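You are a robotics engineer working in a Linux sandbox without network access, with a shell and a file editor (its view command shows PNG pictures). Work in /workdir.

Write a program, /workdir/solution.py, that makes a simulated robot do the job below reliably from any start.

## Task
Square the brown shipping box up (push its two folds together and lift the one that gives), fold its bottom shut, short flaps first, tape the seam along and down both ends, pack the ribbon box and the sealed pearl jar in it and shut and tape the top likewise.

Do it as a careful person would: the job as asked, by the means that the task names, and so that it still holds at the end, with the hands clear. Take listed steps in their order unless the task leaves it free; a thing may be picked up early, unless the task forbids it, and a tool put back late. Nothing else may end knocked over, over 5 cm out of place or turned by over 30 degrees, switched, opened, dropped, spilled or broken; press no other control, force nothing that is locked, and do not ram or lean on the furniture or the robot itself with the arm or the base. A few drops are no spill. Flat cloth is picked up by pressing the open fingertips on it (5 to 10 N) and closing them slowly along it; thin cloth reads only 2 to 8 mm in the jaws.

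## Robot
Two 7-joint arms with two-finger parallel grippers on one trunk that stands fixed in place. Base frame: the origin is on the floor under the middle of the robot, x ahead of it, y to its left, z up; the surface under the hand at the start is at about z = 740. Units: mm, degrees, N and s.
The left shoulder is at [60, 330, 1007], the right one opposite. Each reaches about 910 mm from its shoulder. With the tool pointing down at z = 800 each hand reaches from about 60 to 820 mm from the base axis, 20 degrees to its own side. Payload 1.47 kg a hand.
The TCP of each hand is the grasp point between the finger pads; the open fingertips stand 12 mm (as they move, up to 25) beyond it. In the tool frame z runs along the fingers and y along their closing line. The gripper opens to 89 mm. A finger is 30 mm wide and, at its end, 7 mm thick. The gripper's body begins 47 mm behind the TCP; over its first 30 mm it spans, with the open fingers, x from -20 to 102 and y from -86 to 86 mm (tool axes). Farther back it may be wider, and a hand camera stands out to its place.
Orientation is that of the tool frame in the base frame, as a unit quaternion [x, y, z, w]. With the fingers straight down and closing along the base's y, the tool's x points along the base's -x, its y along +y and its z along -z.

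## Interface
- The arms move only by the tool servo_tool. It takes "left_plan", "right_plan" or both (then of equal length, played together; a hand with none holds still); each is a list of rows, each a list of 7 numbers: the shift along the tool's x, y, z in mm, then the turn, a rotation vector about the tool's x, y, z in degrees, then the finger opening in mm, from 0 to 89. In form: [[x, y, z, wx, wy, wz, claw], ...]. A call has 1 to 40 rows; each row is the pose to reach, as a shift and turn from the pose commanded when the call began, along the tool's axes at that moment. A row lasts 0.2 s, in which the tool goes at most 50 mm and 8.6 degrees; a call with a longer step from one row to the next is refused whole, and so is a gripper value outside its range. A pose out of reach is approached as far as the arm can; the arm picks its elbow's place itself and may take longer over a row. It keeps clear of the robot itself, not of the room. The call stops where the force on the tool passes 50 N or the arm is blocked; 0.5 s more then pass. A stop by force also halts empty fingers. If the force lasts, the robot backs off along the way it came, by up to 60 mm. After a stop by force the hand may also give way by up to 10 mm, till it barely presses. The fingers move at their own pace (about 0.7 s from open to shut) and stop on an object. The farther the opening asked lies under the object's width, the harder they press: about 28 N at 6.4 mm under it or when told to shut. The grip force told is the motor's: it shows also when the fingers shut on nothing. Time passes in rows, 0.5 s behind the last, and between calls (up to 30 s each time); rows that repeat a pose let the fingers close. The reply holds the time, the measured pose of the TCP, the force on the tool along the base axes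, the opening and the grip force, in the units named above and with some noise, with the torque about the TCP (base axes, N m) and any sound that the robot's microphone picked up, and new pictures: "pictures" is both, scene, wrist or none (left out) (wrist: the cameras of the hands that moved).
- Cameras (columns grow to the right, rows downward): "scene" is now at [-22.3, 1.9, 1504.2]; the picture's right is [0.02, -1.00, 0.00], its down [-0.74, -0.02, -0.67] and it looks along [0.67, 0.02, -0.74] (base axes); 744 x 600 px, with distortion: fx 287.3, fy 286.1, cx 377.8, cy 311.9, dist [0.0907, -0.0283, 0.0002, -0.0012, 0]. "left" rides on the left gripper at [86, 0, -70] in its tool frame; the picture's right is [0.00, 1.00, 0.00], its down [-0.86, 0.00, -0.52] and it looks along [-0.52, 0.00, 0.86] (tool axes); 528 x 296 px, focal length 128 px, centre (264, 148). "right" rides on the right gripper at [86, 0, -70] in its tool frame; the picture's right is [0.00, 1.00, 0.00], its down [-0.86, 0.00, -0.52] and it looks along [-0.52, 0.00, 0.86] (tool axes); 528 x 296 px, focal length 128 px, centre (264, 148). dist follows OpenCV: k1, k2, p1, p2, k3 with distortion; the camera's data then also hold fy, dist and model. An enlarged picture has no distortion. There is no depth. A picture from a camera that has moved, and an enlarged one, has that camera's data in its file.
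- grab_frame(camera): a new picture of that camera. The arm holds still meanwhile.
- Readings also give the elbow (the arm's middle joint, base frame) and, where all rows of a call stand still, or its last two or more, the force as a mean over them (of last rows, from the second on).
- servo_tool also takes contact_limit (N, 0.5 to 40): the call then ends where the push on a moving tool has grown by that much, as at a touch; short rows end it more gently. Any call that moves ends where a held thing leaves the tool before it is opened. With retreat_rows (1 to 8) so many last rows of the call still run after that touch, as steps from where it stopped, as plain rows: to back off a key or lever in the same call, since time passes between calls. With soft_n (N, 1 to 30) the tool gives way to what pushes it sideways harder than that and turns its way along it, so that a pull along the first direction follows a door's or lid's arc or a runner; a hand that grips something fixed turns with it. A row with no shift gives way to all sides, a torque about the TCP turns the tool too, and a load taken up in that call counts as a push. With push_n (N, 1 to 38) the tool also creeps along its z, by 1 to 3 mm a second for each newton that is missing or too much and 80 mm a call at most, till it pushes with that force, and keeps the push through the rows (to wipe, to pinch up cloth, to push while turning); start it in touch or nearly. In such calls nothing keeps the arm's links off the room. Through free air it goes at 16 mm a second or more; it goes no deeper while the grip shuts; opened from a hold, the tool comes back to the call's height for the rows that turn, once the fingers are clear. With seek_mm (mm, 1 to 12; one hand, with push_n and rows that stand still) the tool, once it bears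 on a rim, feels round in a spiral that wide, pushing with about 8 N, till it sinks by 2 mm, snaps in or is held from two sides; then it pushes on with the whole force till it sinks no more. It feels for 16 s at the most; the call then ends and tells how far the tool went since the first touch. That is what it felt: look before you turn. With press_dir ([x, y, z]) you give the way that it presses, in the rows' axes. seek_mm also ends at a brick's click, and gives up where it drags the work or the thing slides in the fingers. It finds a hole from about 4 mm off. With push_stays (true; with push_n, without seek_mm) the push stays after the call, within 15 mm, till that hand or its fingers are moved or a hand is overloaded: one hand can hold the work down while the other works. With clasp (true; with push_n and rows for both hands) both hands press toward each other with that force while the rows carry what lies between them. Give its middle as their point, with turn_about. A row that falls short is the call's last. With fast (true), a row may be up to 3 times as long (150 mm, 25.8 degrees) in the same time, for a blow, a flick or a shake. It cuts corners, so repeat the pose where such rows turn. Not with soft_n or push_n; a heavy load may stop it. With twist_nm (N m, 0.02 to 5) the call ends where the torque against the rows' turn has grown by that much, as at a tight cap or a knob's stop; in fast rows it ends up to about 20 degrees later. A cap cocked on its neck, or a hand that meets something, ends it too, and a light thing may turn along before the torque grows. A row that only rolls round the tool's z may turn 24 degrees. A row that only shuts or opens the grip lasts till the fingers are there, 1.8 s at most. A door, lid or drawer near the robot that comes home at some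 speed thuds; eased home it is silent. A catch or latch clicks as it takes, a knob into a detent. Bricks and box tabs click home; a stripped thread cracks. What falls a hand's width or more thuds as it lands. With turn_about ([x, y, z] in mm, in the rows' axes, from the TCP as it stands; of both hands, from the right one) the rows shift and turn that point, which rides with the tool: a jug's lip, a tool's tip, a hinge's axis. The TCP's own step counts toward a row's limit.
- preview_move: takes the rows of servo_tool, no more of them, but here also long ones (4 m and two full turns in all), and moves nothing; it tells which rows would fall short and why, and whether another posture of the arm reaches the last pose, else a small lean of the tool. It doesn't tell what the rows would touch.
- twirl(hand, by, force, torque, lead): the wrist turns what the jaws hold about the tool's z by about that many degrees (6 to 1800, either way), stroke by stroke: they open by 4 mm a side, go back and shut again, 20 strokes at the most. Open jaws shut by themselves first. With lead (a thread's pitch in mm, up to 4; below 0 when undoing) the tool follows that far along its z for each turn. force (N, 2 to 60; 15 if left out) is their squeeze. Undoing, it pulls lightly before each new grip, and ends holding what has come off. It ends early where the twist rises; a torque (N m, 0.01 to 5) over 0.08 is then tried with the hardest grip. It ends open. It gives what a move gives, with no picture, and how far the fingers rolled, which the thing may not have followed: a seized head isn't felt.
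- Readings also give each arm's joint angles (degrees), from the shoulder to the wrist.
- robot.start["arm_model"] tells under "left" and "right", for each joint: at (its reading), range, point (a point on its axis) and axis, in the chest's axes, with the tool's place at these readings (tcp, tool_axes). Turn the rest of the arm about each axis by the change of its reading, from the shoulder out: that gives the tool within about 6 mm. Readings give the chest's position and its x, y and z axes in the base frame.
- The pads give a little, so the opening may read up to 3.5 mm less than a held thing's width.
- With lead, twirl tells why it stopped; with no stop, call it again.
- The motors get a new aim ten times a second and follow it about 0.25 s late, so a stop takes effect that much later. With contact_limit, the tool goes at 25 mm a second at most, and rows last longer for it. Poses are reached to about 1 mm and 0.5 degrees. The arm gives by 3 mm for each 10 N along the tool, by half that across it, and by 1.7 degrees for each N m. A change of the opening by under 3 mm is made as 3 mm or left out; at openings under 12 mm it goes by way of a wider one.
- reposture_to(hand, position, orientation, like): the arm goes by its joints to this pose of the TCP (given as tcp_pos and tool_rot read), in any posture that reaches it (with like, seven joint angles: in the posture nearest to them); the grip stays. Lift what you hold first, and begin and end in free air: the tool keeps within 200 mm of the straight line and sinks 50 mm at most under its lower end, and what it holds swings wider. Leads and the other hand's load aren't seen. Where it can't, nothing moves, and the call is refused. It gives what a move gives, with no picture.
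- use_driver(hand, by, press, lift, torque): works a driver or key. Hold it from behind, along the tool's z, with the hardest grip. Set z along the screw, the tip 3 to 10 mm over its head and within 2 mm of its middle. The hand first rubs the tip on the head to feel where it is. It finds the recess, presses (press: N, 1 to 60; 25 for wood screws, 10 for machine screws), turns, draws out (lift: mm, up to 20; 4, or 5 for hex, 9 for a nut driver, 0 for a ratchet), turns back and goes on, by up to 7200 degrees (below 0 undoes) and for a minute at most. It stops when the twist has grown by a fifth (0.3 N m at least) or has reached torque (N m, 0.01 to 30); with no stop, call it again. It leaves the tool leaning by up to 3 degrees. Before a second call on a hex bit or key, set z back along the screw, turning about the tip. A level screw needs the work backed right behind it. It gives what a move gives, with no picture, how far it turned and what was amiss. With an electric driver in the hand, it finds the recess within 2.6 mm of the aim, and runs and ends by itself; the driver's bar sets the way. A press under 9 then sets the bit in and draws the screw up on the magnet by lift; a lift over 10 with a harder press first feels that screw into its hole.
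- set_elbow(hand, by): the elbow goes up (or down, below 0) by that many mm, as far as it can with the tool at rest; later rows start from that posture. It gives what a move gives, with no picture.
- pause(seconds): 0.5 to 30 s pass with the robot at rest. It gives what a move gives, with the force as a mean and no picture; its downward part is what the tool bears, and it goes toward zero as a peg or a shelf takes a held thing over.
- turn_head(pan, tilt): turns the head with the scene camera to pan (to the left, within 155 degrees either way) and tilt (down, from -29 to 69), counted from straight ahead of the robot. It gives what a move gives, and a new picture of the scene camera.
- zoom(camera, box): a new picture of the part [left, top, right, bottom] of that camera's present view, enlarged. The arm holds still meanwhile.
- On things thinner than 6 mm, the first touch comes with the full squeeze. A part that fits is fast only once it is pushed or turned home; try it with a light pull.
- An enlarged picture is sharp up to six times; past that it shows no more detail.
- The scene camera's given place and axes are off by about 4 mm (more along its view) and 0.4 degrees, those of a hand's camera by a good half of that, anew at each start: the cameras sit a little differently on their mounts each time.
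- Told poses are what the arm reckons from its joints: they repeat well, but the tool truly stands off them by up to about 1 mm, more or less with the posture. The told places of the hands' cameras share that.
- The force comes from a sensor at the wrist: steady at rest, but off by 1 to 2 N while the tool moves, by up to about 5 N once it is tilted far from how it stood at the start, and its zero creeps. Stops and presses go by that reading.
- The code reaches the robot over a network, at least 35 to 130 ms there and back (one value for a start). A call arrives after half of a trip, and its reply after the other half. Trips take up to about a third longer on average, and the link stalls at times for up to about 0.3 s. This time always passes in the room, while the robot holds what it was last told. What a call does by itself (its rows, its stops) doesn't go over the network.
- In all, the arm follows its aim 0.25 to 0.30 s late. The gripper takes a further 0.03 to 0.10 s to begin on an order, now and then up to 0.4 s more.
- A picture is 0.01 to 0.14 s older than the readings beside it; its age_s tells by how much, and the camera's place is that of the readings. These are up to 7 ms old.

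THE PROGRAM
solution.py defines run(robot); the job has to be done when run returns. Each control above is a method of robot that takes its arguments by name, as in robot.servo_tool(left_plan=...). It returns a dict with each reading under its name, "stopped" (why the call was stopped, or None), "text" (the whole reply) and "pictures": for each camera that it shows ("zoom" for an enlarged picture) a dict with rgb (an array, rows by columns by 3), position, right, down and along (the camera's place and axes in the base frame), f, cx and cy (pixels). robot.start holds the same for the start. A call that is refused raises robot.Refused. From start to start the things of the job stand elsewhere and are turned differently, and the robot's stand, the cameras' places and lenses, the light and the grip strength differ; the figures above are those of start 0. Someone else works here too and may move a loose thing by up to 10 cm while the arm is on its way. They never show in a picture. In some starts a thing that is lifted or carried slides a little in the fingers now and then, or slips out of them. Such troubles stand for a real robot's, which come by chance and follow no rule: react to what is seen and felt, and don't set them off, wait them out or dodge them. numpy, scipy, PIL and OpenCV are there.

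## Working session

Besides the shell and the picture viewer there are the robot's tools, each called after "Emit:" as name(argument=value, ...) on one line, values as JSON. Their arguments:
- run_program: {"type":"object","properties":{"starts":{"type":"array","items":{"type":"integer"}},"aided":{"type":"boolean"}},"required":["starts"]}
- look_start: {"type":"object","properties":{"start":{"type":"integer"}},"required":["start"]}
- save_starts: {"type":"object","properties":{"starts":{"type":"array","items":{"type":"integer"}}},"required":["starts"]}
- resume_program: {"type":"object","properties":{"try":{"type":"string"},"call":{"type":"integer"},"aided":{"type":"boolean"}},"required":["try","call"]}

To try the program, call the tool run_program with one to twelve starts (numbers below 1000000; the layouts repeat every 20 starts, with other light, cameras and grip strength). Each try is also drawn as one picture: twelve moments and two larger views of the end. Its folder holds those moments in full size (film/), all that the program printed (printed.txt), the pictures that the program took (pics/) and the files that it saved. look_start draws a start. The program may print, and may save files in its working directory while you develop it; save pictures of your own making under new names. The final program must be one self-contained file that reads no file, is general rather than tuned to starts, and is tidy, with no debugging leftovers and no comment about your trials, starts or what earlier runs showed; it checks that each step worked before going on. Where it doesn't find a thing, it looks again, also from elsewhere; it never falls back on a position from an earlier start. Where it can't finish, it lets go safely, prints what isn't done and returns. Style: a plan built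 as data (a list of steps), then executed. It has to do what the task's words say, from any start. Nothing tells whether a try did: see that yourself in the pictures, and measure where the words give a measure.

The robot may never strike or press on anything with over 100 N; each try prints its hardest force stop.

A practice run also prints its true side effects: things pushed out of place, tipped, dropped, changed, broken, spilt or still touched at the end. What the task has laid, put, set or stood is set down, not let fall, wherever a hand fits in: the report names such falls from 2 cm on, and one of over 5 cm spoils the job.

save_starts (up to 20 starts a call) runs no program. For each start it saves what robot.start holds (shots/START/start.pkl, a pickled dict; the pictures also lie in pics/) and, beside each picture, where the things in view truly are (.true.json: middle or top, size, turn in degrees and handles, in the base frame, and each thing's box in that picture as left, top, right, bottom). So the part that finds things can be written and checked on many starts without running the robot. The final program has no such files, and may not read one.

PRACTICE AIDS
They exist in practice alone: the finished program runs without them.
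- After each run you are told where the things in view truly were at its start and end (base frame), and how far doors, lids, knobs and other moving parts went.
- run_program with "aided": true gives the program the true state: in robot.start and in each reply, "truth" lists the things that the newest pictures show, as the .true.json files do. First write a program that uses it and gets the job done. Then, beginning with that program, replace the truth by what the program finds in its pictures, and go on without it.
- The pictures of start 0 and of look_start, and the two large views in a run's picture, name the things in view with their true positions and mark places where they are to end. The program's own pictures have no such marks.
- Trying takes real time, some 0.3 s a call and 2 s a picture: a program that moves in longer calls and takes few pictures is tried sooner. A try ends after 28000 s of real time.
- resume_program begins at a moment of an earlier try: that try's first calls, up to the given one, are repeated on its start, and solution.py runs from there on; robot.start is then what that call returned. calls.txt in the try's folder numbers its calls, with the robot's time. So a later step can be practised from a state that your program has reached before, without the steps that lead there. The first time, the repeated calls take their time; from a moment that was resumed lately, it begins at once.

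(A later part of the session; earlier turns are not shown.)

```bash
cd /workdir && cat src/hooks.py dev/lg.sh; ls runs | tail -20
```

```text
# ================================================================ DEV HOOKS
import pickle, traceback
STEPS, TRIES, VERBOSE = 99, 1, False
DEV = {"n": 0, "truth": {}, "rig": None, "log": []}


def note(*a, loud=True):
    line = " ".join(str(x) for x in a).replace("np.float64", "")
    open("log.txt", "a").write(f"{DEV['n']:4d} {line}\n")
    if loud and VERBOSE:
        print(line)


def r1(v):
    return np.round(np.asarray(v, float), 1).tolist()


_call = Rig.call
def call(self, name, **kw):
    r = _call(self, name, **kw); DEV["n"] += 1; DEV["rig"] = self
    if r.get("pictures") and r.get("truth"):
        DEV["truth"] = {t["name"].replace("brown shipping box", "box"): t for t in r["truth"]}
    where = [f.name + ":" + str(f.lineno) for f in traceback.extract_stack()[:-1] if "solution" in f.filename and f.name not in ("play", "work", "go", "run", "feel", "call", "wrapped")][-2:]
    heard = "".join(l for l in r["text"].splitlines() if l.startswith("heard"))
    if name == "servo_tool":
        note("   ", where[-1] if where else "", *(f"{s[0]}{np.round(self.at(s)[:3, 3]).astype(int).tolist()} F{r1(self.force(s))} w{self.width(s):.1f}" for s in SIDES if s + "_plan" in kw or np.abs(self.force(s)).max() > 5),
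             "J4=%d" % r["left_joint angles"][3] if r["left_joint angles"][3] > 172 else "", r["stopped"] or "", heard, loud=False)
    else:
        note("   ", name, kw.get("camera", ""), where, heard, loud=False)
    return r
Rig.call = call


def true_box():
    T = DEV["truth"]
    def mid(side):
        for k, f in ((f"box {side} wall", "centre"), (f"box {side} bottom flap", "pivot"), (f"box {side} top flap", "pivot")):
            if k in T:
                return vec(*T[k][f])
        return vec(*T["box"]["centre"]) if side == "front" and "box" in T else None
    L, R, F, K = (mid(s) for s in ("left", "right", "front", "back"))
    c = (L + R) / 2 if L is not None and R is not None else (F + K) / 2 if F is not None and K is not None else None
    flaps = " ".join("".join(w[0] for w in k.split()[1:]) + f"={t['now']:.0f}" for k, t in sorted(T.items()) if k.startswith("box") and "now" in t and abs(t["now"]) > 3 and k not in ("box back wall", "box right wall"))
    return None if c is None else r1(c), T.get("box inside", {}).get("yaw"), flaps


def truth_of(name):
    T = DEV["truth"]
    if name == "flat box" and "box inside" in T:
        t = T["box inside"]; u = vec(*cs(t["yaw"]), 0); O = vec(*t["top"][:2], 740) + 55 * np.cross(UP, u)
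        return spot(*(O + 70 * u), t["yaw"] + 90)
    t = T.get({"tape gun": "red tape gun", "pearl jar": "sealed pearl jar"}.get(name, name))
    return t and (spot(*t["centre"][:2], 769, t["yaw"]) @ pose((142, -50.5, 0)) if name == "tape gun" else spot(*t["centre"][:2], 740, t["yaw"]))


_find = find
def find(view, name, where):
    T, G = _find(view, name, where), truth_of(name)
    note("  find", name, None if T is None else (r1(T[:2, 3]), round(yaw_of(T))), "" if T is None or G is None else ("err", r1((T - G)[:2, 3]), round((yaw_of(T) - yaw_of(G) + 90) % 180 - 90, 1)), loud=False)
    return T


_find_box = find_box
def find_box(view, guess, stance, sealed, flaps):
    r = _find_box(view, guess, stance, sealed, flaps)
    note("  box", stance, r and (round(r[0]), r1(r[1][:2, 3]), round(yaw_of(r[1]), 1), round(r[2], 1), np.round(r[3]).tolist()), "true", *true_box(), loud=False)
    return r


_check = Gun.check_grip
def check_grip(self):
    try:
        _check(self)
    finally:
        note("  slip", r1(self.slip), "seen", r1(self.seen), "grip", self.rig.reply["left_grasp_force"], self.width)
Gun.check_grip = check_grip


_layout = Bench.layout
def layout(self, without, inertia):
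    r = _layout(self, without, inertia)
    note("  layout", self.edge, self.foot, without, r and ((r1(r[0][-1][:2, 3]), round(yaw_of(r[0][-1]))) if r[0] else "stay", r[1:]))
    return r
Bench.layout = layout


def pack_bench(b):
    d = dict(b.__dict__); v = d["view"]
    d["view"] = dict(camera=v.camera, f=v.f, centre=v.centre, shape=v.shape)
    return d


def unpack_bench(d):
    b = Bench.__new__(Bench); b.__dict__.update(d)
    if d:
        b.view = View.__new__(View); b.view.__dict__.update(d["view"])
    return b


_tc = tape_contrast
def tape_contrast(view, B, top):
    r = _tc(view, B, top); note("  tape contrast", round(float(r), 2)); return r


def state(job):
    return {k: v for k, v in job.__dict__.items() if k not in ("rig", "eyes", "bench", "put_down")}, job.bench and pack_bench(job.bench), {k: v for k, v in job.eyes.__dict__.items() if k != "rig"}


RESUME = None
_run = run
def run(robot):
    global ATTEMPTS
    ATTEMPTS = TRIES
    first, saved = 0, None
    if RESUME:
        first, DEV["n"], saved = pickle.loads(__import__("zlib").decompress(__import__("base64").b64decode(RESUME)))
    def wrap(k, title, step):
        def wrapped(job, *a):
            if saved and k == first and job.bench is None:
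                job.__dict__.update(saved[0]); job.bench = unpack_bench(saved[1] or {}); job.eyes.__dict__.update(saved[2])
                job.rig.claw = {s: float(np.clip(job.rig.width(s), 0, 89)) * (job.rig.reply[s + "_grasp_force"] < 10) for s in SIDES}
            s = state(job); s[2]["head"] = s[2]["head"] and {**s[2]["head"], "rgb": np.zeros(s[2]["head"]["rgb"].shape, np.uint8)}
            pickle.dump((k, DEV["n"], s), open(f"state_{k:02d}_{DEV['n']:03d}.pkl", "wb"))
            note(f"== {k} {title} t={job.rig.reply['t']:.0f}")
            try:
                step(job, *a)
            except Failed as e:
                note("!! FAILED", e, [(f.name, f.lineno) for f in traceback.extract_tb(e.__traceback__)][1:]); raise
        return wrapped
    PLAN[:] = [(title, wrap(k, title, step), *a) for k, (title, step, *a) in enumerate(PLAN)][first:STEPS]
    try:
        _run(robot)
    except Exception as e:
        print("CRASH", repr(e)[:200], [(f.name, f.lineno) for f in traceback.extract_tb(e.__traceback__)][1:])
#!/bin/bash
# lg.sh RUN_startN [from to]: summary of log, or all lines with call numbers in range
f=/workdir/runs/$1/log.txt
if [ -z "$2" ]; then grep -v "^ *[0-9]* \{5\}\|  find " $f | cut -c1-200; else awk -v a=$2 -v b=$3 '$1>=a && $1<=b' $f | sed 's/stopped in row \([0-9]*\) ([a-z]* hand): the force on the tool changed.*got/TOUCH/; s/, /,/g; s/  */ /g' | cut -c1-190; fi
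041_start7
041_start8
041_start9
042_start0
042_start7
043_start0
044_start0
045_start0
046_start1
046_start2
046_start3
046_start4
047_start1
047_start11
047_start12
047_start2
047_start3
047_start5
047_start6
047_start8
```

Emit:
run_program(starts=[1,6,8,12,7,9,10,13,14,15], aided=true)

```text
start 1: the program ran to its end; ended at 796 s after 387 calls; force stops 0; side effects: none; picture: runs/048_start1/film.png
truly, at the start (base frame, mm): ribbon box middle [604.0, -175.0, 764.0], turned -46.0 degrees; brown shipping box inside top [362.0, 77.0, 813.0], turned -95.0 degrees; sealed pearl jar middle [429.0, -229.0, 771.0], turned 58.0 degrees; brown shipping box left wall middle [419.0, 102.0, 748.0], turned to 2.0 degrees (shut 90.0, open 0.0); brown shipping box back wall middle [403.0, -68.0, 751.0], turned to 178.0 degrees (shut 90.0, open 0.0); brown shipping box left top flap middle [511.0, 93.0, 748.0], turned to 0.0 degrees (shut 90.0, open 0.0); brown shipping box left bottom flap middle [327.0, 110.0, 748.0], turned to 0.0 degrees (shut 90.0, open 0.0); brown shipping box back top flap middle [499.0, -77.0, 751.0], turned to 0.0 degrees (shut 90.0, open 0.0); brown shipping box front top flap middle [512.0, 63.0, 742.0], turned to 0.0 degrees (shut 90.0, open 0.0); brown shipping box front bottom flap middle [320.0, 81.0, 742.0], turned to 0.0 degrees (shut 90.0, open 0.0); leaflet middle [695.0, 146.0, 873.0], turned -94.0 degrees; brown shipping box back bottom flap middle [307.0, -59.0, 751.0], turned to 0.0 degrees (shut 90.0, open 0.0); yarn peg middle [445.0, -415.0, 789.0], turned 90.0 degrees; yarn peg middle [395.0, -415.0, 789.0], turned 90.0 degrees; yarn peg middle [495.0, -415.0, 789.0], turned 90.0 degrees; yarn peg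 middle [545.0, -415.0, 789.0], turned 90.0 degrees
truly, at the end (base frame, mm): brown shipping box middle [375.0, 166.0, 802.0], turned -11.0 degrees; yarn peg middle [395.0, -415.0, 789.0], turned 90.0 degrees; yarn peg middle [445.0, -415.0, 789.0], turned 90.0 degrees; yarn peg middle [495.0, -415.0, 789.0], turned 90.0 degrees; swift spindle middle [415.0, -467.0, 790.0], turned 90.0 degrees; brown shipping box front top flap middle [369.0, 131.0, 863.0], turned to 90.3 degrees (shut 90.0, open 0.0); yarn peg middle [545.0, -415.0, 789.0], turned 90.0 degrees; bearing ring middle [475.0, -467.0, 768.0], turned 90.0 degrees; red tape gun middle [521.0, 471.0, 769.0], turned -15.0 degrees; peg block middle [470.0, -442.0, 752.0], turned -90.0 degrees; brown shipping box left top flap middle [301.0, 109.0, 858.0], turned to 92.0 degrees (shut 90.0, open 0.0); bearing ring middle [535.0, -467.0, 768.0], turned 90.0 degrees; brown shipping box right top flap middle [430.0, 81.0, 859.0], turned to 90.4 degrees (shut 90.0, open 0.0); brown shipping box back top flap middle [362.0, 59.0, 863.0], turned to 90.3 degrees (shut 90.0, open 0.0); upper foot middle [450.0, -565.0, 753.0], turned -2.0 degrees
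truly, parts that move: brown shipping box left wall turns from 90 (shut) to 0 (open) degrees: 2 at the start, 2 to 135 on the way, 87.2 at the end; brown shipping box back wall turns from 90 (shut) to 0 (open) degrees: 178 at the start, 45 to 178 on the way, 92.8 at the end; brown shipping box left top flap turns from 90 (shut) to 0 (open) degrees: 0 at the start, 0 to 168.7 on the way, 92 at the end; brown shipping box left bottom flap turns from 90 (shut) to 0 (open) degrees: 0 at the start, 0 to 169.6 on the way, 89.7 at the end; brown shipping box back top flap turns from 90 (shut) to 0 (open) degrees: 0 at the start, -114 to 90.4 on the way, 90.3 at the end; brown shipping box front top flap turns from 90 (shut) to 0 (open) degrees: 0 at the start, -105.7 to 90.4 on the way, 90.3 at the end; brown shipping box front bottom flap turns from 90 (shut) to 0 (open) degrees: 0 at the start, 0 to 90.4 on the way, 90 at the end; brown shipping box back bottom flap turns from 90 (shut) to 0 (open) degrees: 0 at the start, 0 to 90.5 on the way, 90 at the end
pack the ribbon box: the ribbon box is not between the fingers
The box is packed and taped.

start 6: the program ran to its end; ended at 727 s after 361 calls; force stops 0; side effects: none; picture: runs/048_start6/film.png
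truly, at the start (base frame, mm): ribbon box middle [508.0, -362.0, 764.0], turned -164.0 degrees; brown shipping box inside top [445.0, -21.0, 813.0], turned -85.0 degrees; sealed pearl jar middle [306.0, -368.0, 771.0], turned 107.0 degrees; brown shipping box back bottom flap middle [416.0, -164.0, 751.0], turned to 0.0 degrees (shut 90.0, open 0.0); brown shipping box back wall middle [512.0, -155.0, 751.0], turned to 178.0 degrees (shut 90.0, open 0.0); brown shipping box left bottom flap middle [405.0, 5.0, 748.0], turned to 0.0 degrees (shut 90.0, open 0.0); brown shipping box front bottom flap middle [403.0, -25.0, 742.0], turned to 0.0 degrees (shut 90.0, open 0.0); brown shipping box left wall middle [497.0, 14.0, 748.0], turned to 2.0 degrees (shut 90.0, open 0.0); brown shipping box back top flap middle [608.0, -147.0, 751.0], turned to 0.0 degrees (shut 90.0, open 0.0); brown shipping box left top flap middle [589.0, 22.0, 748.0], turned to 0.0 degrees (shut 90.0, open 0.0); yarn peg middle [395.0, -565.0, 789.0], turned 90.0 degrees; yarn peg middle [445.0, -565.0, 789.0], turned 90.0 degrees; brown shipping box front top flap middle [595.0, -7.0, 742.0], turned to 0.0 degrees (shut 90.0, open 0.0); yarn peg middle [495.0, -565.0, 789.0], turned 90.0 degrees; yarn peg middle [545.0, -565.0, 789.0], turned 90.0 degrees
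truly, at the end (base frame, mm): brown shipping box middle [444.0, 130.0, 802.0], turned -1.0 degrees; brown shipping box front top flap middle [443.0, 95.0, 863.0], turned to 90.3 degrees (shut 90.0, open 0.0); yarn peg middle [395.0, -565.0, 789.0], turned 90.0 degrees; red tape gun middle [543.0, 332.0, 769.0], turned -15.0 degrees; yarn peg middle [445.0, -565.0, 789.0], turned 90.0 degrees; yarn peg middle [495.0, -565.0, 789.0], turned 90.0 degrees; brown shipping box left top flap middle [379.0, 62.0, 859.0], turned to 90.2 degrees (shut 90.0, open 0.0); yarn peg middle [545.0, -565.0, 789.0], turned 90.0 degrees; brown shipping box back top flap middle [448.0, 22.0, 863.0], turned to 90.4 degrees (shut 90.0, open 0.0)
truly, parts that move: brown shipping box back bottom flap turns from 90 (shut) to 0 (open) degrees: 0 at the start, 0 to 90.4 on the way, 90 at the end; brown shipping box back wall turns from 90 (shut) to 0 (open) degrees: 178 at the start, 45 to 178 on the way, 92.8 at the end; brown shipping box left bottom flap turns from 90 (shut) to 0 (open) degrees: 0 at the start, 0 to 167.9 on the way, 89.7 at the end; brown shipping box front bottom flap turns from 90 (shut) to 0 (open) degrees: 0 at the start, 0 to 90.4 on the way, 90 at the end; brown shipping box left wall turns from 90 (shut) to 0 (open) degrees: 2 at the start, 2 to 135 on the way, 87.2 at the end; brown shipping box back top flap turns from 90 (shut) to 0 (open) degrees: 0 at the start, -108.8 to 90.4 on the way, 90.4 at the end; brown shipping box left top flap turns from 90 (shut) to 0 (open) degrees: 0 at the start, 0 to 164.2 on the way, 90.2 at the end; brown shipping box front top flap turns from 90 (shut) to 0 (open) degrees: 0 at the start, -107.7 to 90.4 on the way, 90.3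 at the end
The box is packed and taped.

start 8: the program ran to its end; ended at 750 s after 360 calls; force stops 0; side effects: none; picture: runs/048_start8/film.png
truly, at the start (base frame, mm): ribbon box middle [572.0, -239.0, 764.0], turned 72.0 degrees; brown shipping box inside top [475.0, 205.0, 813.0], turned -90.0 degrees; sealed pearl jar middle [591.0, -140.0, 771.0], turned 15.0 degrees; brown shipping box left bottom flap middle [437.0, 235.0, 748.0], turned to 0.0 degrees (shut 90.0, open 0.0); red tape gun middle [544.0, 452.0, 769.0], turned -10.0 degrees; brown shipping box left wall middle [530.0, 235.0, 748.0], turned to 2.0 degrees (shut 90.0, open 0.0); brown shipping box front bottom flap middle [434.0, 205.0, 742.0], turned to 0.0 degrees (shut 90.0, open 0.0); brown shipping box left top flap middle [622.0, 235.0, 748.0], turned to 0.0 degrees (shut 90.0, open 0.0); brown shipping box back bottom flap middle [434.0, 65.0, 751.0], turned to 0.0 degrees (shut 90.0, open 0.0); brown shipping box back wall middle [530.0, 65.0, 751.0], turned to 178.0 degrees (shut 90.0, open 0.0); brown shipping box front top flap middle [626.0, 205.0, 742.0], turned to 0.0 degrees (shut 90.0, open 0.0); brown shipping box back top flap middle [626.0, 65.0, 751.0], turned to 0.0 degrees (shut 90.0, open 0.0); yarn peg middle [495.0, -415.0, 789.0], turned 90.0 degrees; yarn peg middle [545.0, -415.0, 789.0], turned 90.0 degrees; yarn peg middle [595.0, -415.0, 789.0], turned 90.0 degrees
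truly, at the end (base frame, mm): brown shipping box middle [440.0, 158.0, 802.0], turned -1.0 degrees; yarn peg middle [495.0, -415.0, 789.0], turned 90.0 degrees; yarn peg middle [545.0, -415.0, 789.0], turned 90.0 degrees; brown shipping box front top flap middle [440.0, 122.0, 863.0], turned to 90.3 degrees (shut 90.0, open 0.0); swift spindle middle [515.0, -467.0, 790.0], turned 90.0 degrees; yarn peg middle [595.0, -415.0, 789.0], turned 90.0 degrees; brown shipping box left top flap middle [377.0, 88.0, 859.0], turned to 90.3 degrees (shut 90.0, open 0.0); red tape gun middle [549.0, 451.0, 769.0], turned -9.0 degrees; bearing ring middle [575.0, -467.0, 768.0], turned 90.0 degrees; brown shipping box right top flap middle [509.0, 84.0, 859.0], turned to 90.1 degrees (shut 90.0, open 0.0); yarn peg middle [645.0, -415.0, 789.0], turned 90.0 degrees; peg block middle [570.0, -442.0, 752.0], turned -90.0 degrees; brown shipping box back top flap middle [446.0, 50.0, 863.0], turned to 90.3 degrees (shut 90.0, open 0.0)
truly, parts that move: brown shipping box left bottom flap turns from 90 (shut) to 0 (open) degrees: 0 at the start, 0 to 168.6 on the way, 89.7 at the end; brown shipping box left wall turns from 90 (shut) to 0 (open) degrees: 2 at the start, 2 to 135 on the way, 87.2 at the end; brown shipping box front bottom flap turns from 90 (shut) to 0 (open) degrees: 0 at the start, -0.2 to 90.4 on the way, 90 at the end; brown shipping box left top flap turns from 90 (shut) to 0 (open) degrees: 0 at the start, 0 to 165.1 on the way, 90.3 at the end; brown shipping box back bottom flap turns from 90 (shut) to 0 (open) degrees: 0 at the start, -0.2 to 90.4 on the way, 90 at the end; brown shipping box back wall turns from 90 (shut) to 0 (open) degrees: 178 at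 the start, 45 to 178 on the way, 92.8 at the end; brown shipping box front top flap turns from 90 (shut) to 0 (open) degrees: 0 at the start, -110.6 to 90.3 on the way, 90.3 at the end; brown shipping box back top flap turns from 90 (shut) to 0 (open) degrees: 0 at the start, -106.9 to 90.4 on the way, 90.3 at the end
The box is packed and taped.

start 12: the program ran to its end; ended at 802 s after 397 calls; force stops 0; side effects: none; picture: runs/048_start12/film.png
truly, at the start (base frame, mm): ribbon box middle [578.0, -273.0, 764.0], turned 82.0 degrees; brown shipping box inside top [365.0, 108.0, 813.0], turned -103.0 degrees; sealed pearl jar middle [357.0, -218.0, 771.0], turned -153.0 degrees; brown shipping box left bottom flap middle [335.0, 146.0, 748.0], turned to 0.0 degrees (shut 90.0, open 0.0); brown shipping box left wall middle [425.0, 126.0, 748.0], turned to 2.0 degrees (shut 90.0, open 0.0); brown shipping box front bottom flap middle [324.0, 117.0, 742.0], turned to 0.0 degrees (shut 90.0, open 0.0); brown shipping box back top flap middle [482.0, -61.0, 751.0], turned to 0.0 degrees (shut 90.0, open 0.0); brown shipping box back wall middle [388.0, -40.0, 751.0], turned to 178.0 degrees (shut 90.0, open 0.0); brown shipping box left top flap middle [515.0, 105.0, 748.0], turned to 0.0 degrees (shut 90.0, open 0.0); brown shipping box back bottom flap middle [294.0, -19.0, 751.0], turned to 0.0 degrees (shut 90.0, open 0.0); brown shipping box front top flap middle [512.0, 75.0, 742.0], turned to 0.0 degrees (shut 90.0, open 0.0); red tape gun middle [498.0, 286.0, 769.0], turned 0.0 degrees; yarn peg middle [395.0, -565.0, 789.0], turned 90.0 degrees; yarn peg middle [445.0, -565.0, 789.0], turned 90.0 degrees; yarn peg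 middle [495.0, -565.0, 789.0], turned 90.0 degrees
truly, at the end (base frame, mm): brown shipping box middle [443.0, 137.0, 802.0], turned -1.0 degrees; brown shipping box front top flap middle [443.0, 101.0, 863.0], turned to 90.3 degrees (shut 90.0, open 0.0); red tape gun middle [503.0, 284.0, 769.0], turned -1.0 degrees; yarn peg middle [395.0, -565.0, 789.0], turned 90.0 degrees; yarn peg middle [445.0, -565.0, 789.0], turned 90.0 degrees; yarn peg middle [495.0, -565.0, 789.0], turned 90.0 degrees; brown shipping box left top flap middle [379.0, 67.0, 859.0], turned to 90.1 degrees (shut 90.0, open 0.0); yarn peg middle [545.0, -565.0, 789.0], turned 90.0 degrees
truly, parts that move: brown shipping box left bottom flap turns from 90 (shut) to 0 (open) degrees: 0 at the start, 0 to 168 on the way, 89.7 at the end; brown shipping box left wall turns from 90 (shut) to 0 (open) degrees: 2 at the start, 2 to 135 on the way, 87.2 at the end; brown shipping box front bottom flap turns from 90 (shut) to 0 (open) degrees: 0 at the start, 0 to 90.4 on the way, 90 at the end; brown shipping box back top flap turns from 90 (shut) to 0 (open) degrees: 0 at the start, -106 to 90.4 on the way, 90.3 at the end; brown shipping box back wall turns from 90 (shut) to 0 (open) degrees: 178 at the start, 45 to 178 on the way, 92.8 at the end; brown shipping box left top flap turns from 90 (shut) to 0 (open) degrees: 0 at the start, 0 to 164.5 on the way, 90.1 at the end; brown shipping box back bottom flap turns from 90 (shut) to 0 (open) degrees: 0 at the start, 0 to 90.4 on the way, 90 at the end; brown shipping box front top flap turns from 90 (shut) to 0 (open) degrees: 0 at the start, -110.3 to 90.4 on the way, 90.3 at the end
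The box is packed and taped.

start 7: the program ran to its end; ended at 804 s after 394 calls; force stops 0; side effects: none; picture: runs/048_start7/film.png
truly, at the start (base frame, mm): brown shipping box middle [378.0, 149.0, 742.0], turned -12.0 degrees; ribbon box middle [707.0, -98.0, 764.0], turned 5.0 degrees; brown shipping box inside top [366.0, 95.0, 813.0], turned -12.0 degrees; sealed pearl jar middle [415.0, -107.0, 771.0], turned 12.0 degrees; brown shipping box back top flap middle [535.0, 214.0, 751.0], turned to 0.0 degrees (shut 90.0, open 0.0); brown shipping box front top flap middle [398.0, 243.0, 742.0], turned to 0.0 degrees (shut 90.0, open 0.0); brown shipping box left top flap middle [368.0, 245.0, 748.0], turned to 0.0 degrees (shut 90.0, open 0.0); upper foot middle [450.0, -565.0, 753.0], turned -2.0 degrees; brown shipping box back wall middle [515.0, 119.0, 751.0], turned to 178.0 degrees (shut 90.0, open 0.0); lower foot middle [450.0, -755.0, 753.0], turned -90.0 degrees; brown shipping box left wall middle [348.0, 155.0, 748.0], turned to 2.0 degrees (shut 90.0, open 0.0); swift spindle middle [415.0, -467.0, 790.0], turned 90.0 degrees; bearing ring middle [475.0, -467.0, 768.0], turned 90.0 degrees; bearing ring middle [535.0, -467.0, 768.0], turned 90.0 degrees; red tape gun middle [486.0, 459.0, 769.0], turned -16.0 degrees; yarn peg middle [495.0, -415.0, 789.0], turned 90.0 degrees
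truly, at the end (base frame, mm): brown shipping box middle [442.0, 197.0, 802.0], turned -1.0 degrees; yarn peg middle [395.0, -415.0, 789.0], turned 90.0 degrees; yarn peg middle [445.0, -415.0, 789.0], turned 90.0 degrees; brown shipping box front top flap middle [441.0, 161.0, 863.0], turned to 90.3 degrees (shut 90.0, open 0.0); yarn peg middle [495.0, -415.0, 789.0], turned 90.0 degrees; swift spindle middle [415.0, -467.0, 790.0], turned 90.0 degrees; brown shipping box left top flap middle [377.0, 128.0, 859.0], turned to 90.2 degrees (shut 90.0, open 0.0); yarn peg middle [545.0, -415.0, 789.0], turned 90.0 degrees; red tape gun middle [489.0, 456.0, 769.0], turned -16.0 degrees; bearing ring middle [475.0, -467.0, 768.0], turned 90.0 degrees; peg block middle [470.0, -443.0, 752.0], turned -90.0 degrees; brown shipping box right top flap middle [509.0, 122.0, 859.0], turned to 90.9 degrees (shut 90.0, open 0.0); brown shipping box back top flap middle [446.0, 89.0, 863.0], turned to 90.4 degrees (shut 90.0, open 0.0); bearing ring middle [535.0, -467.0, 768.0], turned 90.0 degrees; brown shipping box left wall middle [342.0, 127.0, 802.0], turned to 87.2 degrees (shut 90.0, open 0.0); upper foot middle [450.0, -565.0, 753.0], turned -2.0 degrees
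truly, parts that move: brown shipping box back top flap turns from 90 (shut) to 0 (open) degrees: 0 at the start, -106.3 to 90.4 on the way, 90.4 at the end; brown shipping box front top flap turns from 90 (shut) to 0 (open) degrees: 0 at the start, -110.8 to 90.4 on the way, 90.3 at the end; brown shipping box left top flap turns from 90 (shut) to 0 (open) degrees: 0 at the start, 0 to 164.1 on the way, 90.2 at the end; brown shipping box back wall turns from 90 (shut) to 0 (open) degrees: 178 at the start, 45 to 178 on the way, 92.8 at the end; brown shipping box left wall turns from 90 (shut) to 0 (open) degrees: 2 at the start, 2 to 135 on the way, 87.2 at the end; brown shipping box back bottom flap turns from 90 (shut) to 0 (open) degrees: 0 at the start, 0 to 90.4 on the way, 90 at the end; brown shipping box right bottom flap turns from 90 (shut) to 0 (open) degrees: -0 at the start, -0.1 to 164.3 on the way, 89.7 at the end; brown shipping box front bottom flap turns from 90 (shut) to 0 (open) degrees: 0 at the start, 0 to 90.4 on the way, 90 at the end
The box is packed and taped.

start 9: the program ran to its end; ended at 831 s after 398 calls; force stops 0; side effects: none; picture: runs/048_start9/film.png
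truly, at the start (base frame, mm): ribbon box middle [594.0, -194.0, 764.0], turned -73.0 degrees; brown shipping box inside top [436.0, 177.0, 813.0], turned -119.0 degrees; sealed pearl jar middle [391.0, -136.0, 771.0], turned -81.0 degrees; yarn peg middle [445.0, -465.0, 789.0], turned 90.0 degrees; swift spindle middle [465.0, -517.0, 790.0], turned 90.0 degrees; yarn peg middle [495.0, -465.0, 789.0], turned 90.0 degrees; brown shipping box left bottom flap middle [418.0, 222.0, 748.0], turned to 0.0 degrees (shut 90.0, open 0.0); yarn peg middle [545.0, -465.0, 789.0], turned 90.0 degrees; bearing ring middle [525.0, -517.0, 768.0], turned 90.0 degrees; brown shipping box front bottom flap middle [400.0, 197.0, 742.0], turned to 0.0 degrees (shut 90.0, open 0.0); upper foot middle [500.0, -615.0, 753.0], turned -2.0 degrees; brown shipping box left wall middle [498.0, 177.0, 748.0], turned to 2.0 degrees (shut 90.0, open 0.0); peg block middle [520.0, -493.0, 752.0], turned -90.0 degrees; brown shipping box back bottom flap middle [332.0, 75.0, 751.0], turned to 0.0 degrees (shut 90.0, open 0.0); yarn peg middle [595.0, -465.0, 789.0], turned 90.0 degrees; bearing ring middle [585.0, -517.0, 768.0], turned 90.0 degrees
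truly, at the end (base frame, mm): brown shipping box middle [443.0, 168.0, 802.0], turned -2.0 degrees; yarn peg middle [445.0, -465.0, 789.0], turned 90.0 degrees; yarn peg middle [495.0, -465.0, 789.0], turned 90.0 degrees; brown shipping box front top flap middle [441.0, 132.0, 863.0], turned to 90.3 degrees (shut 90.0, open 0.0); yarn peg middle [545.0, -465.0, 789.0], turned 90.0 degrees; swift spindle middle [465.0, -517.0, 790.0], turned 90.0 degrees; brown shipping box left top flap middle [377.0, 100.0, 859.0], turned to 90.2 degrees (shut 90.0, open 0.0); red tape gun middle [547.0, 383.0, 769.0], turned -4.0 degrees; yarn peg middle [595.0, -465.0, 789.0], turned 90.0 degrees; brown shipping box right top flap middle [509.0, 92.0, 859.0], turned to 90.7 degrees (shut 90.0, open 0.0); bearing ring middle [525.0, -517.0, 768.0], turned 90.0 degrees; peg block middle [520.0, -493.0, 752.0], turned -90.0 degrees; brown shipping box back top flap middle [445.0, 60.0, 863.0], turned to 90.4 degrees (shut 90.0, open 0.0); brown shipping box left wall middle [341.0, 100.0, 802.0], turned to 87.2 degrees (shut 90.0, open 0.0)
truly, parts that move: brown shipping box left bottom flap turns from 90 (shut) to 0 (open) degrees: 0 at the start, 0 to 168.9 on the way, 89.7 at the end; brown shipping box front bottom flap turns from 90 (shut) to 0 (open) degrees: 0 at the start, 0 to 90.5 on the way, 90 at the end; brown shipping box left wall turns from 90 (shut) to 0 (open) degrees: 2 at the start, 2 to 135 on the way, 87.2 at the end; brown shipping box back bottom flap turns from 90 (shut) to 0 (open) degrees: 0 at the start, 0 to 90.5 on the way, 90 at the end; brown shipping box back wall turns from 90 (shut) to 0 (open) degrees: 178 at the start, 45 to 178 on the way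, 92.8 at the end; brown shipping box right top flap turns from 90 (shut) to 0 (open) degrees: -0 at the start, -0 to 90.7 on the way, 90.7 at the end; brown shipping box back top flap turns from 90 (shut) to 0 (open) degrees: 0 at the start, -108.4 to 90.4 on the way, 90.4 at the end; brown shipping box right wall turns from 90 (shut) to 0 (open) degrees: 2 at the start, 2 to 135 on the way, 87.2 at the end
The box is packed and taped.

start 10: the program ran to its end; ended at 1094 s after 549 calls; force stops 0; side effects: none; picture: runs/048_start10/film.png
truly, at the start (base frame, mm): ribbon box middle [571.0, -130.0, 764.0], turned 31.0 degrees; brown shipping box inside top [418.0, 187.0, 813.0], turned -100.0 degrees; sealed pearl jar middle [446.0, -151.0, 771.0], turned 6.0 degrees; yarn peg middle [445.0, -365.0, 789.0], turned 90.0 degrees; yarn peg middle [495.0, -365.0, 789.0], turned 90.0 degrees; yarn peg middle [545.0, -365.0, 789.0], turned 90.0 degrees; brown shipping box back wall middle [447.0, 39.0, 751.0], turned to 178.0 degrees (shut 90.0, open 0.0); brown shipping box back top flap middle [541.0, 22.0, 751.0], turned to 0.0 degrees (shut 90.0, open 0.0); yarn peg middle [595.0, -365.0, 789.0], turned 90.0 degrees; brown shipping box back bottom flap middle [352.0, 56.0, 751.0], turned to 0.0 degrees (shut 90.0, open 0.0); swift spindle middle [465.0, -417.0, 790.0], turned 90.0 degrees; brown shipping box left bottom flap middle [386.0, 223.0, 748.0], turned to 0.0 degrees (shut 90.0, open 0.0); peg block middle [520.0, -392.0, 752.0], turned -90.0 degrees; brown shipping box front bottom flap middle [377.0, 194.0, 742.0], turned to 0.0 degrees (shut 90.0, open 0.0); bearing ring middle [525.0, -417.0, 768.0], turned 90.0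 degrees; brown shipping box left wall middle [477.0, 207.0, 748.0], turned to 2.0 degrees (shut 90.0, open 0.0)
truly, at the end (base frame, mm): brown shipping box middle [448.0, 196.0, 802.0], turned -2.0 degrees; yarn peg middle [445.0, -365.0, 789.0], turned 90.0 degrees; yarn peg middle [495.0, -365.0, 789.0], turned 90.0 degrees; brown shipping box front top flap middle [447.0, 160.0, 863.0], turned to 90.3 degrees (shut 90.0, open 0.0); swift spindle middle [465.0, -417.0, 790.0], turned 90.0 degrees; yarn peg middle [545.0, -365.0, 789.0], turned 90.0 degrees; brown shipping box left top flap middle [383.0, 128.0, 859.0], turned to 90.8 degrees (shut 90.0, open 0.0); bearing ring middle [525.0, -417.0, 768.0], turned 90.0 degrees; yarn peg middle [595.0, -365.0, 789.0], turned 90.0 degrees; red tape gun middle [500.0, 498.0, 769.0], turned -8.0 degrees; peg block middle [520.0, -392.0, 752.0], turned -90.0 degrees; brown shipping box right top flap middle [515.0, 120.0, 859.0], turned to 90.3 degrees (shut 90.0, open 0.0); brown shipping box back top flap middle [451.0, 88.0, 863.0], turned to 90.3 degrees (shut 90.0, open 0.0); bearing ring middle [585.0, -417.0, 768.0], turned 90.0 degrees; brown shipping box left wall middle [347.0, 128.0, 802.0], turned to 87.2 degrees (shut 90.0, open 0.0); upper foot middle [500.0, -515.0, 753.0], turned -2.0 degrees
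truly, parts that move: brown shipping box back wall turns from 90 (shut) to 0 (open) degrees: 178 at the start, 45 to 178 on the way, 92.8 at the end; brown shipping box back top flap turns from 90 (shut) to 0 (open) degrees: 0 at the start, -107.6 to 90.4 on the way, 90.3 at the end; brown shipping box back bottom flap turns from 90 (shut) to 0 (open) degrees: 0 at the start, 0 to 90.4 on the way, 90 at the end; brown shipping box left bottom flap turns from 90 (shut) to 0 (open) degrees: 0 at the start, 0 to 167.8 on the way, 89.7 at the end; brown shipping box front bottom flap turns from 90 (shut) to 0 (open) degrees: 0 at the start, 0 to 90.4 on the way, 90 at the end; brown shipping box left wall turns from 90 (shut) to 0 (open) degrees: 2 at the start, 2 to 135 on the way, 87.2 at the end; brown shipping box left top flap turns from 90 (shut) to 0 (open) degrees: 0 at the start, 0 to 166.5 on the way, 90.8 at the end; brown shipping box front top flap turns from 90 (shut) to 0 (open) degrees: 0 at the start, -108.6 to 90.4 on the way, 90.3 at the end
tape the top: the tape does not cover the seam
tape the top: the tape does not cover the seam
tape the top: the tape does not cover the seam
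Not done: tape the top

start 13: the program ran to its end; ended at 809 s after 391 calls; force stops 0; side effects: none; picture: runs/048_start13/film.png
truly, at the start (base frame, mm): ribbon box middle [563.0, -239.0, 764.0], turned 23.0 degrees; brown shipping box inside top [457.0, 176.0, 813.0], turned -78.0 degrees; sealed pearl jar middle [472.0, -137.0, 771.0], turned -84.0 degrees; brown shipping box left wall middle [504.0, 217.0, 748.0], turned to 2.0 degrees (shut 90.0, open 0.0); brown shipping box left bottom flap middle [413.0, 197.0, 748.0], turned to 0.0 degrees (shut 90.0, open 0.0); brown shipping box front bottom flap middle [416.0, 167.0, 742.0], turned to 0.0 degrees (shut 90.0, open 0.0); brown shipping box left top flap middle [594.0, 237.0, 748.0], turned to 0.0 degrees (shut 90.0, open 0.0); brown shipping box front top flap middle [604.0, 208.0, 742.0], turned to 0.0 degrees (shut 90.0, open 0.0); brown shipping box back bottom flap middle [446.0, 30.0, 751.0], turned to 0.0 degrees (shut 90.0, open 0.0); red tape gun middle [578.0, 472.0, 769.0], turned -8.0 degrees; brown shipping box back wall middle [540.0, 51.0, 751.0], turned to 178.0 degrees (shut 90.0, open 0.0); brown shipping box back top flap middle [634.0, 71.0, 751.0], turned to 0.0 degrees (shut 90.0, open 0.0); leaflet middle [770.0, 134.0, 873.0], turned -84.0 degrees; yarn peg middle [495.0, -415.0, 789.0], turned 90.0 degrees; yarn peg middle [445.0, -415.0, 789.0], turned 90.0 degrees; yarn peg middle [545.0, -415.0, 789.0], turned 90.0 degrees
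truly, at the end (base frame, mm): brown shipping box middle [444.0, 176.0, 802.0], turned -1.0 degrees; yarn peg middle [445.0, -415.0, 789.0], turned 90.0 degrees; yarn peg middle [495.0, -415.0, 789.0], turned 90.0 degrees; brown shipping box front top flap middle [444.0, 140.0, 863.0], turned to 90.3 degrees (shut 90.0, open 0.0); swift spindle middle [465.0, -467.0, 790.0], turned 90.0 degrees; yarn peg middle [545.0, -415.0, 789.0], turned 90.0 degrees; brown shipping box left top flap middle [380.0, 106.0, 859.0], turned to 90.5 degrees (shut 90.0, open 0.0); yarn peg middle [595.0, -415.0, 789.0], turned 90.0 degrees; bearing ring middle [525.0, -467.0, 768.0], turned 90.0 degrees; peg block middle [520.0, -443.0, 752.0], turned -90.0 degrees; brown shipping box right top flap middle [513.0, 101.0, 859.0], turned to 90.2 degrees (shut 90.0, open 0.0); brown shipping box back top flap middle [449.0, 68.0, 863.0], turned to 90.3 degrees (shut 90.0, open 0.0); red tape gun middle [581.0, 473.0, 769.0], turned -7.0 degrees; bearing ring middle [585.0, -467.0, 768.0], turned 90.0 degrees; brown shipping box left wall middle [345.0, 105.0, 802.0], turned to 87.2 degrees (shut 90.0, open 0.0)
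truly, parts that move: brown shipping box left wall turns from 90 (shut) to 0 (open) degrees: 2 at the start, 2 to 135 on the way, 87.2 at the end; brown shipping box left bottom flap turns from 90 (shut) to 0 (open) degrees: 0 at the start, 0 to 169.2 on the way, 89.7 at the end; brown shipping box front bottom flap turns from 90 (shut) to 0 (open) degrees: 0 at the start, -0.9 to 90.5 on the way, 90 at the end; brown shipping box left top flap turns from 90 (shut) to 0 (open) degrees: 0 at the start, 0 to 166.1 on the way, 90.5 at the end; brown shipping box front top flap turns from 90 (shut) to 0 (open) degrees: 0 at the start, -109.8 to 90.4 on the way, 90.3 at the end; brown shipping box back bottom flap turns from 90 (shut) to 0 (open) degrees: 0 at the start, -0.9 to 90.5 on the way, 90 at the end; brown shipping box back wall turns from 90 (shut) to 0 (open) degrees: 178 at the start, 45 to 178 on the way, 92.8 at the end; brown shipping box back top flap turns from 90 (shut) to 0 (open) degrees: 0 at the start, -106.8 to 90.4 on the way, 90.3 at the end
stand it bottom up: the box has not turned
The box is packed and taped.

start 14: the program ran to its end; ended at 788 s after 379 calls; force stops 0; side effects: none; picture: runs/048_start14/film.png
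truly, at the start (base frame, mm): ribbon box middle [575.0, -194.0, 764.0], turned 160.0 degrees; brown shipping box inside top [308.0, 120.0, 813.0], turned -75.0 degrees; sealed pearl jar middle [296.0, -224.0, 771.0], turned 61.0 degrees; red tape gun middle [464.0, 413.0, 769.0], turned -27.0 degrees; brown shipping box left top flap middle [443.0, 186.0, 748.0], turned to 0.0 degrees (shut 90.0, open 0.0); brown shipping box front top flap middle [454.0, 158.0, 742.0], turned to 0.0 degrees (shut 90.0, open 0.0); brown shipping box left wall middle [354.0, 163.0, 748.0], turned to 2.0 degrees (shut 90.0, open 0.0); brown shipping box back wall middle [397.0, -2.0, 751.0], turned to 178.0 degrees (shut 90.0, open 0.0); brown shipping box back top flap middle [490.0, 23.0, 751.0], turned to 0.0 degrees (shut 90.0, open 0.0); brown shipping box back bottom flap middle [304.0, -26.0, 751.0], turned to 0.0 degrees (shut 90.0, open 0.0); brown shipping box left bottom flap middle [264.0, 139.0, 748.0], turned to 0.0 degrees (shut 90.0, open 0.0); brown shipping box front bottom flap middle [268.0, 109.0, 742.0], turned to 0.0 degrees (shut 90.0, open 0.0); leaflet middle [748.0, 71.0, 873.0], turned -92.0 degrees; yarn peg middle [445.0, -465.0, 789.0], turned 90.0 degrees; yarn peg middle [395.0, -465.0, 789.0], turned 90.0 degrees; yarn peg middle [495.0, -465.0, 789.0], turned 90.0 degrees
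truly, at the end (base frame, mm): brown shipping box middle [423.0, 142.0, 802.0], turned 1.0 degrees; yarn peg middle [395.0, -465.0, 789.0], turned 90.0 degrees; yarn peg middle [345.0, -465.0, 789.0], turned 90.0 degrees; yarn peg middle [445.0, -465.0, 789.0], turned 90.0 degrees; red tape gun middle [469.0, 413.0, 769.0], turned -26.0 degrees; yarn peg middle [495.0, -465.0, 789.0], turned 90.0 degrees; swift spindle middle [365.0, -517.0, 790.0], turned 90.0 degrees; brown shipping box front top flap middle [423.0, 106.0, 863.0], turned to 90.3 degrees (shut 90.0, open 0.0); bearing ring middle [425.0, -517.0, 768.0], turned 90.0 degrees; peg block middle [420.0, -493.0, 752.0], turned -90.0 degrees; bearing ring middle [485.0, -517.0, 768.0], turned 90.0 degrees; brown shipping box left top flap middle [361.0, 70.0, 859.0], turned to 90.4 degrees (shut 90.0, open 0.0); brown shipping box right top flap middle [493.0, 69.0, 859.0], turned to 90.3 degrees (shut 90.0, open 0.0)
truly, parts that move: brown shipping box left top flap turns from 90 (shut) to 0 (open) degrees: 0 at the start, 0 to 165.9 on the way, 90.4 at the end; brown shipping box front top flap turns from 90 (shut) to 0 (open) degrees: 0 at the start, -110.1 to 90.4 on the way, 90.3 at the end; brown shipping box left wall turns from 90 (shut) to 0 (open) degrees: 2 at the start, 2 to 135 on the way, 87.2 at the end; brown shipping box back wall turns from 90 (shut) to 0 (open) degrees: 178 at the start, 45 to 178 on the way, 92.8 at the end; brown shipping box back top flap turns from 90 (shut) to 0 (open) degrees: 0 at the start, -106.9 to 90.4 on the way, 90.3 at the end; brown shipping box back bottom flap turns from 90 (shut) to 0 (open) degrees: 0 at the start, -0.2 to 90.4 on the way, 90 at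 the end; brown shipping box left bottom flap turns from 90 (shut) to 0 (open) degrees: 0 at the start, 0 to 168.5 on the way, 89.7 at the end; brown shipping box front bottom flap turns from 90 (shut) to 0 (open) degrees: 0 at the start, -0.2 to 90.4 on the way, 90 at the end
The box is packed and taped.

start 15: the program ran to its end; ended at 566 s after 284 calls; force stops 0; side effects: none; picture: runs/048_start15/film.png
truly, at the start (base frame, mm): ribbon box middle [486.0, -239.0, 764.0], turned 160.0 degrees; brown shipping box inside top [333.0, 106.0, 813.0], turned -63.0 degrees; sealed pearl jar middle [391.0, -340.0, 771.0], turned -67.0 degrees; brown shipping box left top flap middle [451.0, 199.0, 748.0], turned to 0.0 degrees (shut 90.0, open 0.0); brown shipping box front top flap middle [468.0, 174.0, 742.0], turned to 0.0 degrees (shut 90.0, open 0.0); brown shipping box left wall middle [368.0, 157.0, 748.0], turned to 2.0 degrees (shut 90.0, open 0.0); brown shipping box back top flap middle [531.0, 49.0, 751.0], turned to 0.0 degrees (shut 90.0, open 0.0); brown shipping box back wall middle [444.0, 5.0, 751.0], turned to 178.0 degrees (shut 90.0, open 0.0); brown shipping box left bottom flap middle [286.0, 116.0, 748.0], turned to 0.0 degrees (shut 90.0, open 0.0); brown shipping box front bottom flap middle [296.0, 87.0, 742.0], turned to 0.0 degrees (shut 90.0, open 0.0); brown shipping box back bottom flap middle [358.0, -38.0, 751.0], turned to 0.0 degrees (shut 90.0, open 0.0); red tape gun middle [401.0, 340.0, 769.0], turned -3.0 degrees; leaflet middle [707.0, -49.0, 873.0], turned -92.0 degrees; yarn peg middle [395.0, -515.0, 789.0], turned 90.0 degrees; yarn peg middle [445.0, -515.0, 789.0], turned 90.0 degrees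; yarn peg middle [345.0, -515.0, 789.0], turned 90.0 degrees
truly, at the end (base frame, mm): brown shipping box middle [423.0, 132.0, 871.0], turned -178.0 degrees; ribbon box middle [486.0, -239.0, 764.0], turned 160.0 degrees; brown shipping box inside top [425.0, 61.0, 926.0], turned -178.0 degrees; sealed pearl jar middle [391.0, -340.0, 771.0], turned -67.0 degrees; brown shipping box front bottom flap middle [424.0, 97.0, 932.0], turned to 90.4 degrees (shut 90.0, open 0.0); red tape gun middle [403.0, 337.0, 769.0], turned -5.0 degrees; yarn peg middle [395.0, -515.0, 789.0], turned 90.0 degrees; yarn peg middle [345.0, -515.0, 789.0], turned 90.0 degrees; yarn peg middle [445.0, -515.0, 789.0], turned 90.0 degrees; brown shipping box right bottom flap middle [356.0, 57.0, 928.0], turned to 90.5 degrees (shut 90.0, open 0.0); yarn peg middle [495.0, -515.0, 789.0], turned 90.0 degrees; brown shipping box left bottom flap middle [488.0, 64.0, 927.0], turned to 92.4 degrees (shut 90.0, open 0.0); brown shipping box back bottom flap middle [420.0, 24.0, 932.0], turned to 90.4 degrees (shut 90.0, open 0.0); brown shipping box back wall middle [421.0, -11.0, 871.0], turned to 92.7 degrees (shut 90.0, open 0.0); swift spindle middle [365.0, -567.0, 790.0], turned 90.0 degrees; brown shipping box right wall middle [320.0, 57.0, 871.0], turned to 87.3 degrees (shut 90.0, open 0.0)
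truly, parts that move: brown shipping box left top flap turns from 90 (shut) to 0 (open) degrees: 0 at the start, 0 to 0 on the way, 0 at the end; brown shipping box front top flap turns from 90 (shut) to 0 (open) degrees: 0 at the start, -0.2 to 3.6 on the way, 0.7 at the end; brown shipping box left wall turns from 90 (shut) to 0 (open) degrees: 2 at the start, 2 to 135 on the way, 87.3 at the end; brown shipping box back top flap turns from 90 (shut) to 0 (open) degrees: 0 at the start, -2.7 to 0.7 on the way, 0.5 at the end; brown shipping box back wall turns from 90 (shut) to 0 (open) degrees: 178 at the start, 45 to 178 on the way, 92.7 at the end; brown shipping box left bottom flap turns from 90 (shut) to 0 (open) degrees: 0 at the start, 0 to 168 on the way, 92.4 at the end; brown shipping box front bottom flap turns from 90 (shut) to 0 (open) degrees: 0 at the start, 0 to 90.4 on the way, 90.4 at the end; brown shipping box back bottom flap turns from 90 (shut) to 0 (open) degrees: 0 at the start, 0 to 90.4 on the way, 90.4 at the end
tape the bottom: the tape does not cover the seam
tape the bottom: the tape gun is not under the hand
tape the bottom: the tape does not cover the seam
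Not done: tape the bottom; lay the box on its end; stand it upright; open its top wide; pack the ribbon box; pack the pearl jar; fold the top's short flaps; fold the top's long flaps; tape the top
```

```bash
cd /workdir && for s in 1 6 8 12 7 9 10 13 14 15; do echo "== $s"; dev/lg.sh 048_start$s | grep "FAILED\|contrast" | cut -c1-120; done; dev/lg.sh 048_start15 | sed -n 1,80p
```

```text
== 1
 173   tape contrast 0.38
 230 !! FAILED the ribbon box is not between the fingers [('pack', 1192), ('pick_up', 1173)]
 387   tape contrast 0.16
== 6
 164   tape contrast 0.18
 361   tape contrast 0.11
== 8
 162   tape contrast 0.49
 360   tape contrast 0.43
== 12
 193   tape contrast 0.22
 397   tape contrast 0.17
== 7
 191   tape contrast 0.23
 394   tape contrast 0.13
== 9
 203   tape contrast 0.55
 398   tape contrast 0.1
== 10
 174   tape contrast 0.59
 365   tape contrast 0.07
 365 !! FAILED the tape does not cover the seam [('tape', 1224)]
 455   tape contrast 0.06
 455 !! FAILED the tape does not cover the seam [('tape', 1224)]
 549   tape contrast 0.05
 549 !! FAILED the tape does not cover the seam [('tape', 1224)]
== 13
  61 !! FAILED the box has not turned [('turn_box', 1125), ('move_box', 1116)]
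 194   tape contrast 0.59
 391   tape contrast 0.25
== 14
 168   tape contrast 0.23
 379   tape contrast 0.16
== 15
 189   tape contrast 0.04
 189 !! FAILED the tape does not cover the seam [('tape', 1224)]
 193 !! FAILED the tape gun is not under the hand [('tape', 1205), ('close_look', 1021)]
 284   tape contrast 0.03
 284 !! FAILED the tape does not cover the seam [('tape', 1224)]
   0 == 0 get ready t=0
  11 == 1 square the box up t=21
  12   layout 190.0 605.0 () (([340.0, 0.0], 0), (-40, 60))
  22   layout 190.0 605.0 () (([340.0, 0.0], -15), (0, 60))
  33   layout 190.0 605.0 () ('stay', (0, 60))
  48   box 104.0 (74879, [330.6, -75.4], (-10.1), (10.7), [-2.0, 0.0, -1.0, -0.0]) true [334.0, -76.5, 841.5] -100.0 lw=78
  48 == 2 stand it bottom up t=112
  49   box 104.0 (75533, [331.2, -75.7], (-10.3), (10.6), [-0.0, 0.0, -1.0, -0.0]) true [334.0, -76.5, 841.5] -100.0 lw=78
  61   box 104.0 (102518, [420.0, 56.8], (-0.2), (10.3), [0.0, 35.0, -0.0, 1.0]) true [391.5, 57.5, 841.5] -90.0 lw=78
  74   box 104.0 None true [417.5, 59.5, 899.5] -178.0 
  74   box 131.0 (87130, [417.4, 59.4], (1.2), (1.5), [-0.0, 2.0, 0.0, 7.0]) true [417.5, 59.5, 899.5] -178.0 
  74 == 3 fold the bottom's short flaps t=170
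  75   box 131.0 (90141, [417.2, 59.5], (1.3), (1.5), [-0.0, 2.0, 1.0, 7.0]) true [417.5, 59.5, 899.5] -178.0 
  82 == 4 fold the bottom's long flaps t=195
  85   box 131.0 (78767, [416.7, 59.9], (1.8), (3.2), [92.0, 102.0, 1.0, 2.0]) true [417.5, 60.5, 899.5] -178.0 lbf=106 rbf=106
  92 == 5 tape the bottom t=216
  95   box 131.0 (81324, [418.2, 60.0], (1.2), (2.8), [90.0, 90.0, 45.0, 48.0]) true [418.5, 60.5, 899.5] -178.0 bbf=45 fbf=45 lbf=93 rbf=91
 104   slip [-1.8, 0.5, -0.7, -0.3] seen [-0.9, 3.6, 2.8] grip 28.3 22.1
 108   slip [-1.9, 0.2, -0.7, 1.2] seen [-0.9, 3.6, 2.8] grip 27.5 22.1
 111   slip [-2.1, 0.8, -0.1, 0.9] seen [-0.9, 3.6, 2.8] grip 28.0 22.1
 147   slip [-2.3, 1.1, 0.4, 0.8] seen [-0.9, 3.6, 2.8] grip 27.5 22.1
 178   slip [-1.2, 0.5, -1.3, 1.6] seen [-0.9, 3.6, 2.8] grip 28.4 22.1
 180   slip [-1.6, 1.1, -1.5, 0.3] seen [-0.9, 3.6, 2.8] grip 27.4 22.1
 188   box 131.0 (68395, [419.3, 60.7], (1.3), (3.3), [90.0, 92.0, 89.0, 90.0]) true [420.0, 60.5, 899.5] -178.0 bbf=90 fbf=90 lbf=92 rbf=90
 189   tape contrast 0.04
 189 !! FAILED the tape does not cover the seam [('tape', 1224)]
 189 == 5 tape the bottom t=392
 190   box 131.0 (67743, [419.6, 60.6], (1.2), (3.4), [90.0, 97.0, 88.0, 90.0]) true [420.0, 60.5, 899.5] -178.0 bbf=90 fbf=90 lbf=92 rbf=90
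 193 !! FAILED the tape gun is not under the hand [('tape', 1205), ('close_look', 1021)]
 195 == 5 tape the bottom t=400
 196   box 131.0 (68370, [419.6, 60.8], (1.3), (3.3), [91.0, 90.0, 88.0, 90.0]) true [420.0, 60.5, 899.5] -178.0 bbf=90 fbf=90 lbf=92 rbf=90
 205   slip [-1.9, 1.2, 0.3, -0.2] seen [-0.9, 3.4, 2.6] grip 28.2 22.1
 209   slip [-2.2, 1.2, 0.3, 0.8] seen [-0.9, 3.4, 2.6] grip 27.7 22.1
 212   slip [-2.0, 1.1, 0.1, 1.0] seen [-0.9, 3.4, 2.6] grip 28.7 22.1
 242   slip [-0.3, 0.5, 0.6, 0.9] seen [-0.9, 3.4, 2.6] grip 28.0 22.1
 272   slip [-0.2, 1.1, -0.5, 2.2] seen [-0.9, 3.4, 2.6] grip 27.9 22.1
 274   slip [0.7, 0.8, -1.2, 0.8] seen [-0.9, 3.4, 2.6] grip 27.9 22.1
 283   box 131.0 (68282, [421.8, 60.6], (1.5), (3.0), [90.0, 90.0, 87.0, 90.0]) true [422.0, 60.5, 899.5] -178.0 bbf=90 fbf=90 lbf=92 rbf=90
 284   tape contrast 0.03
 284 !! FAILED the tape does not cover the seam [('tape', 1224)]
```

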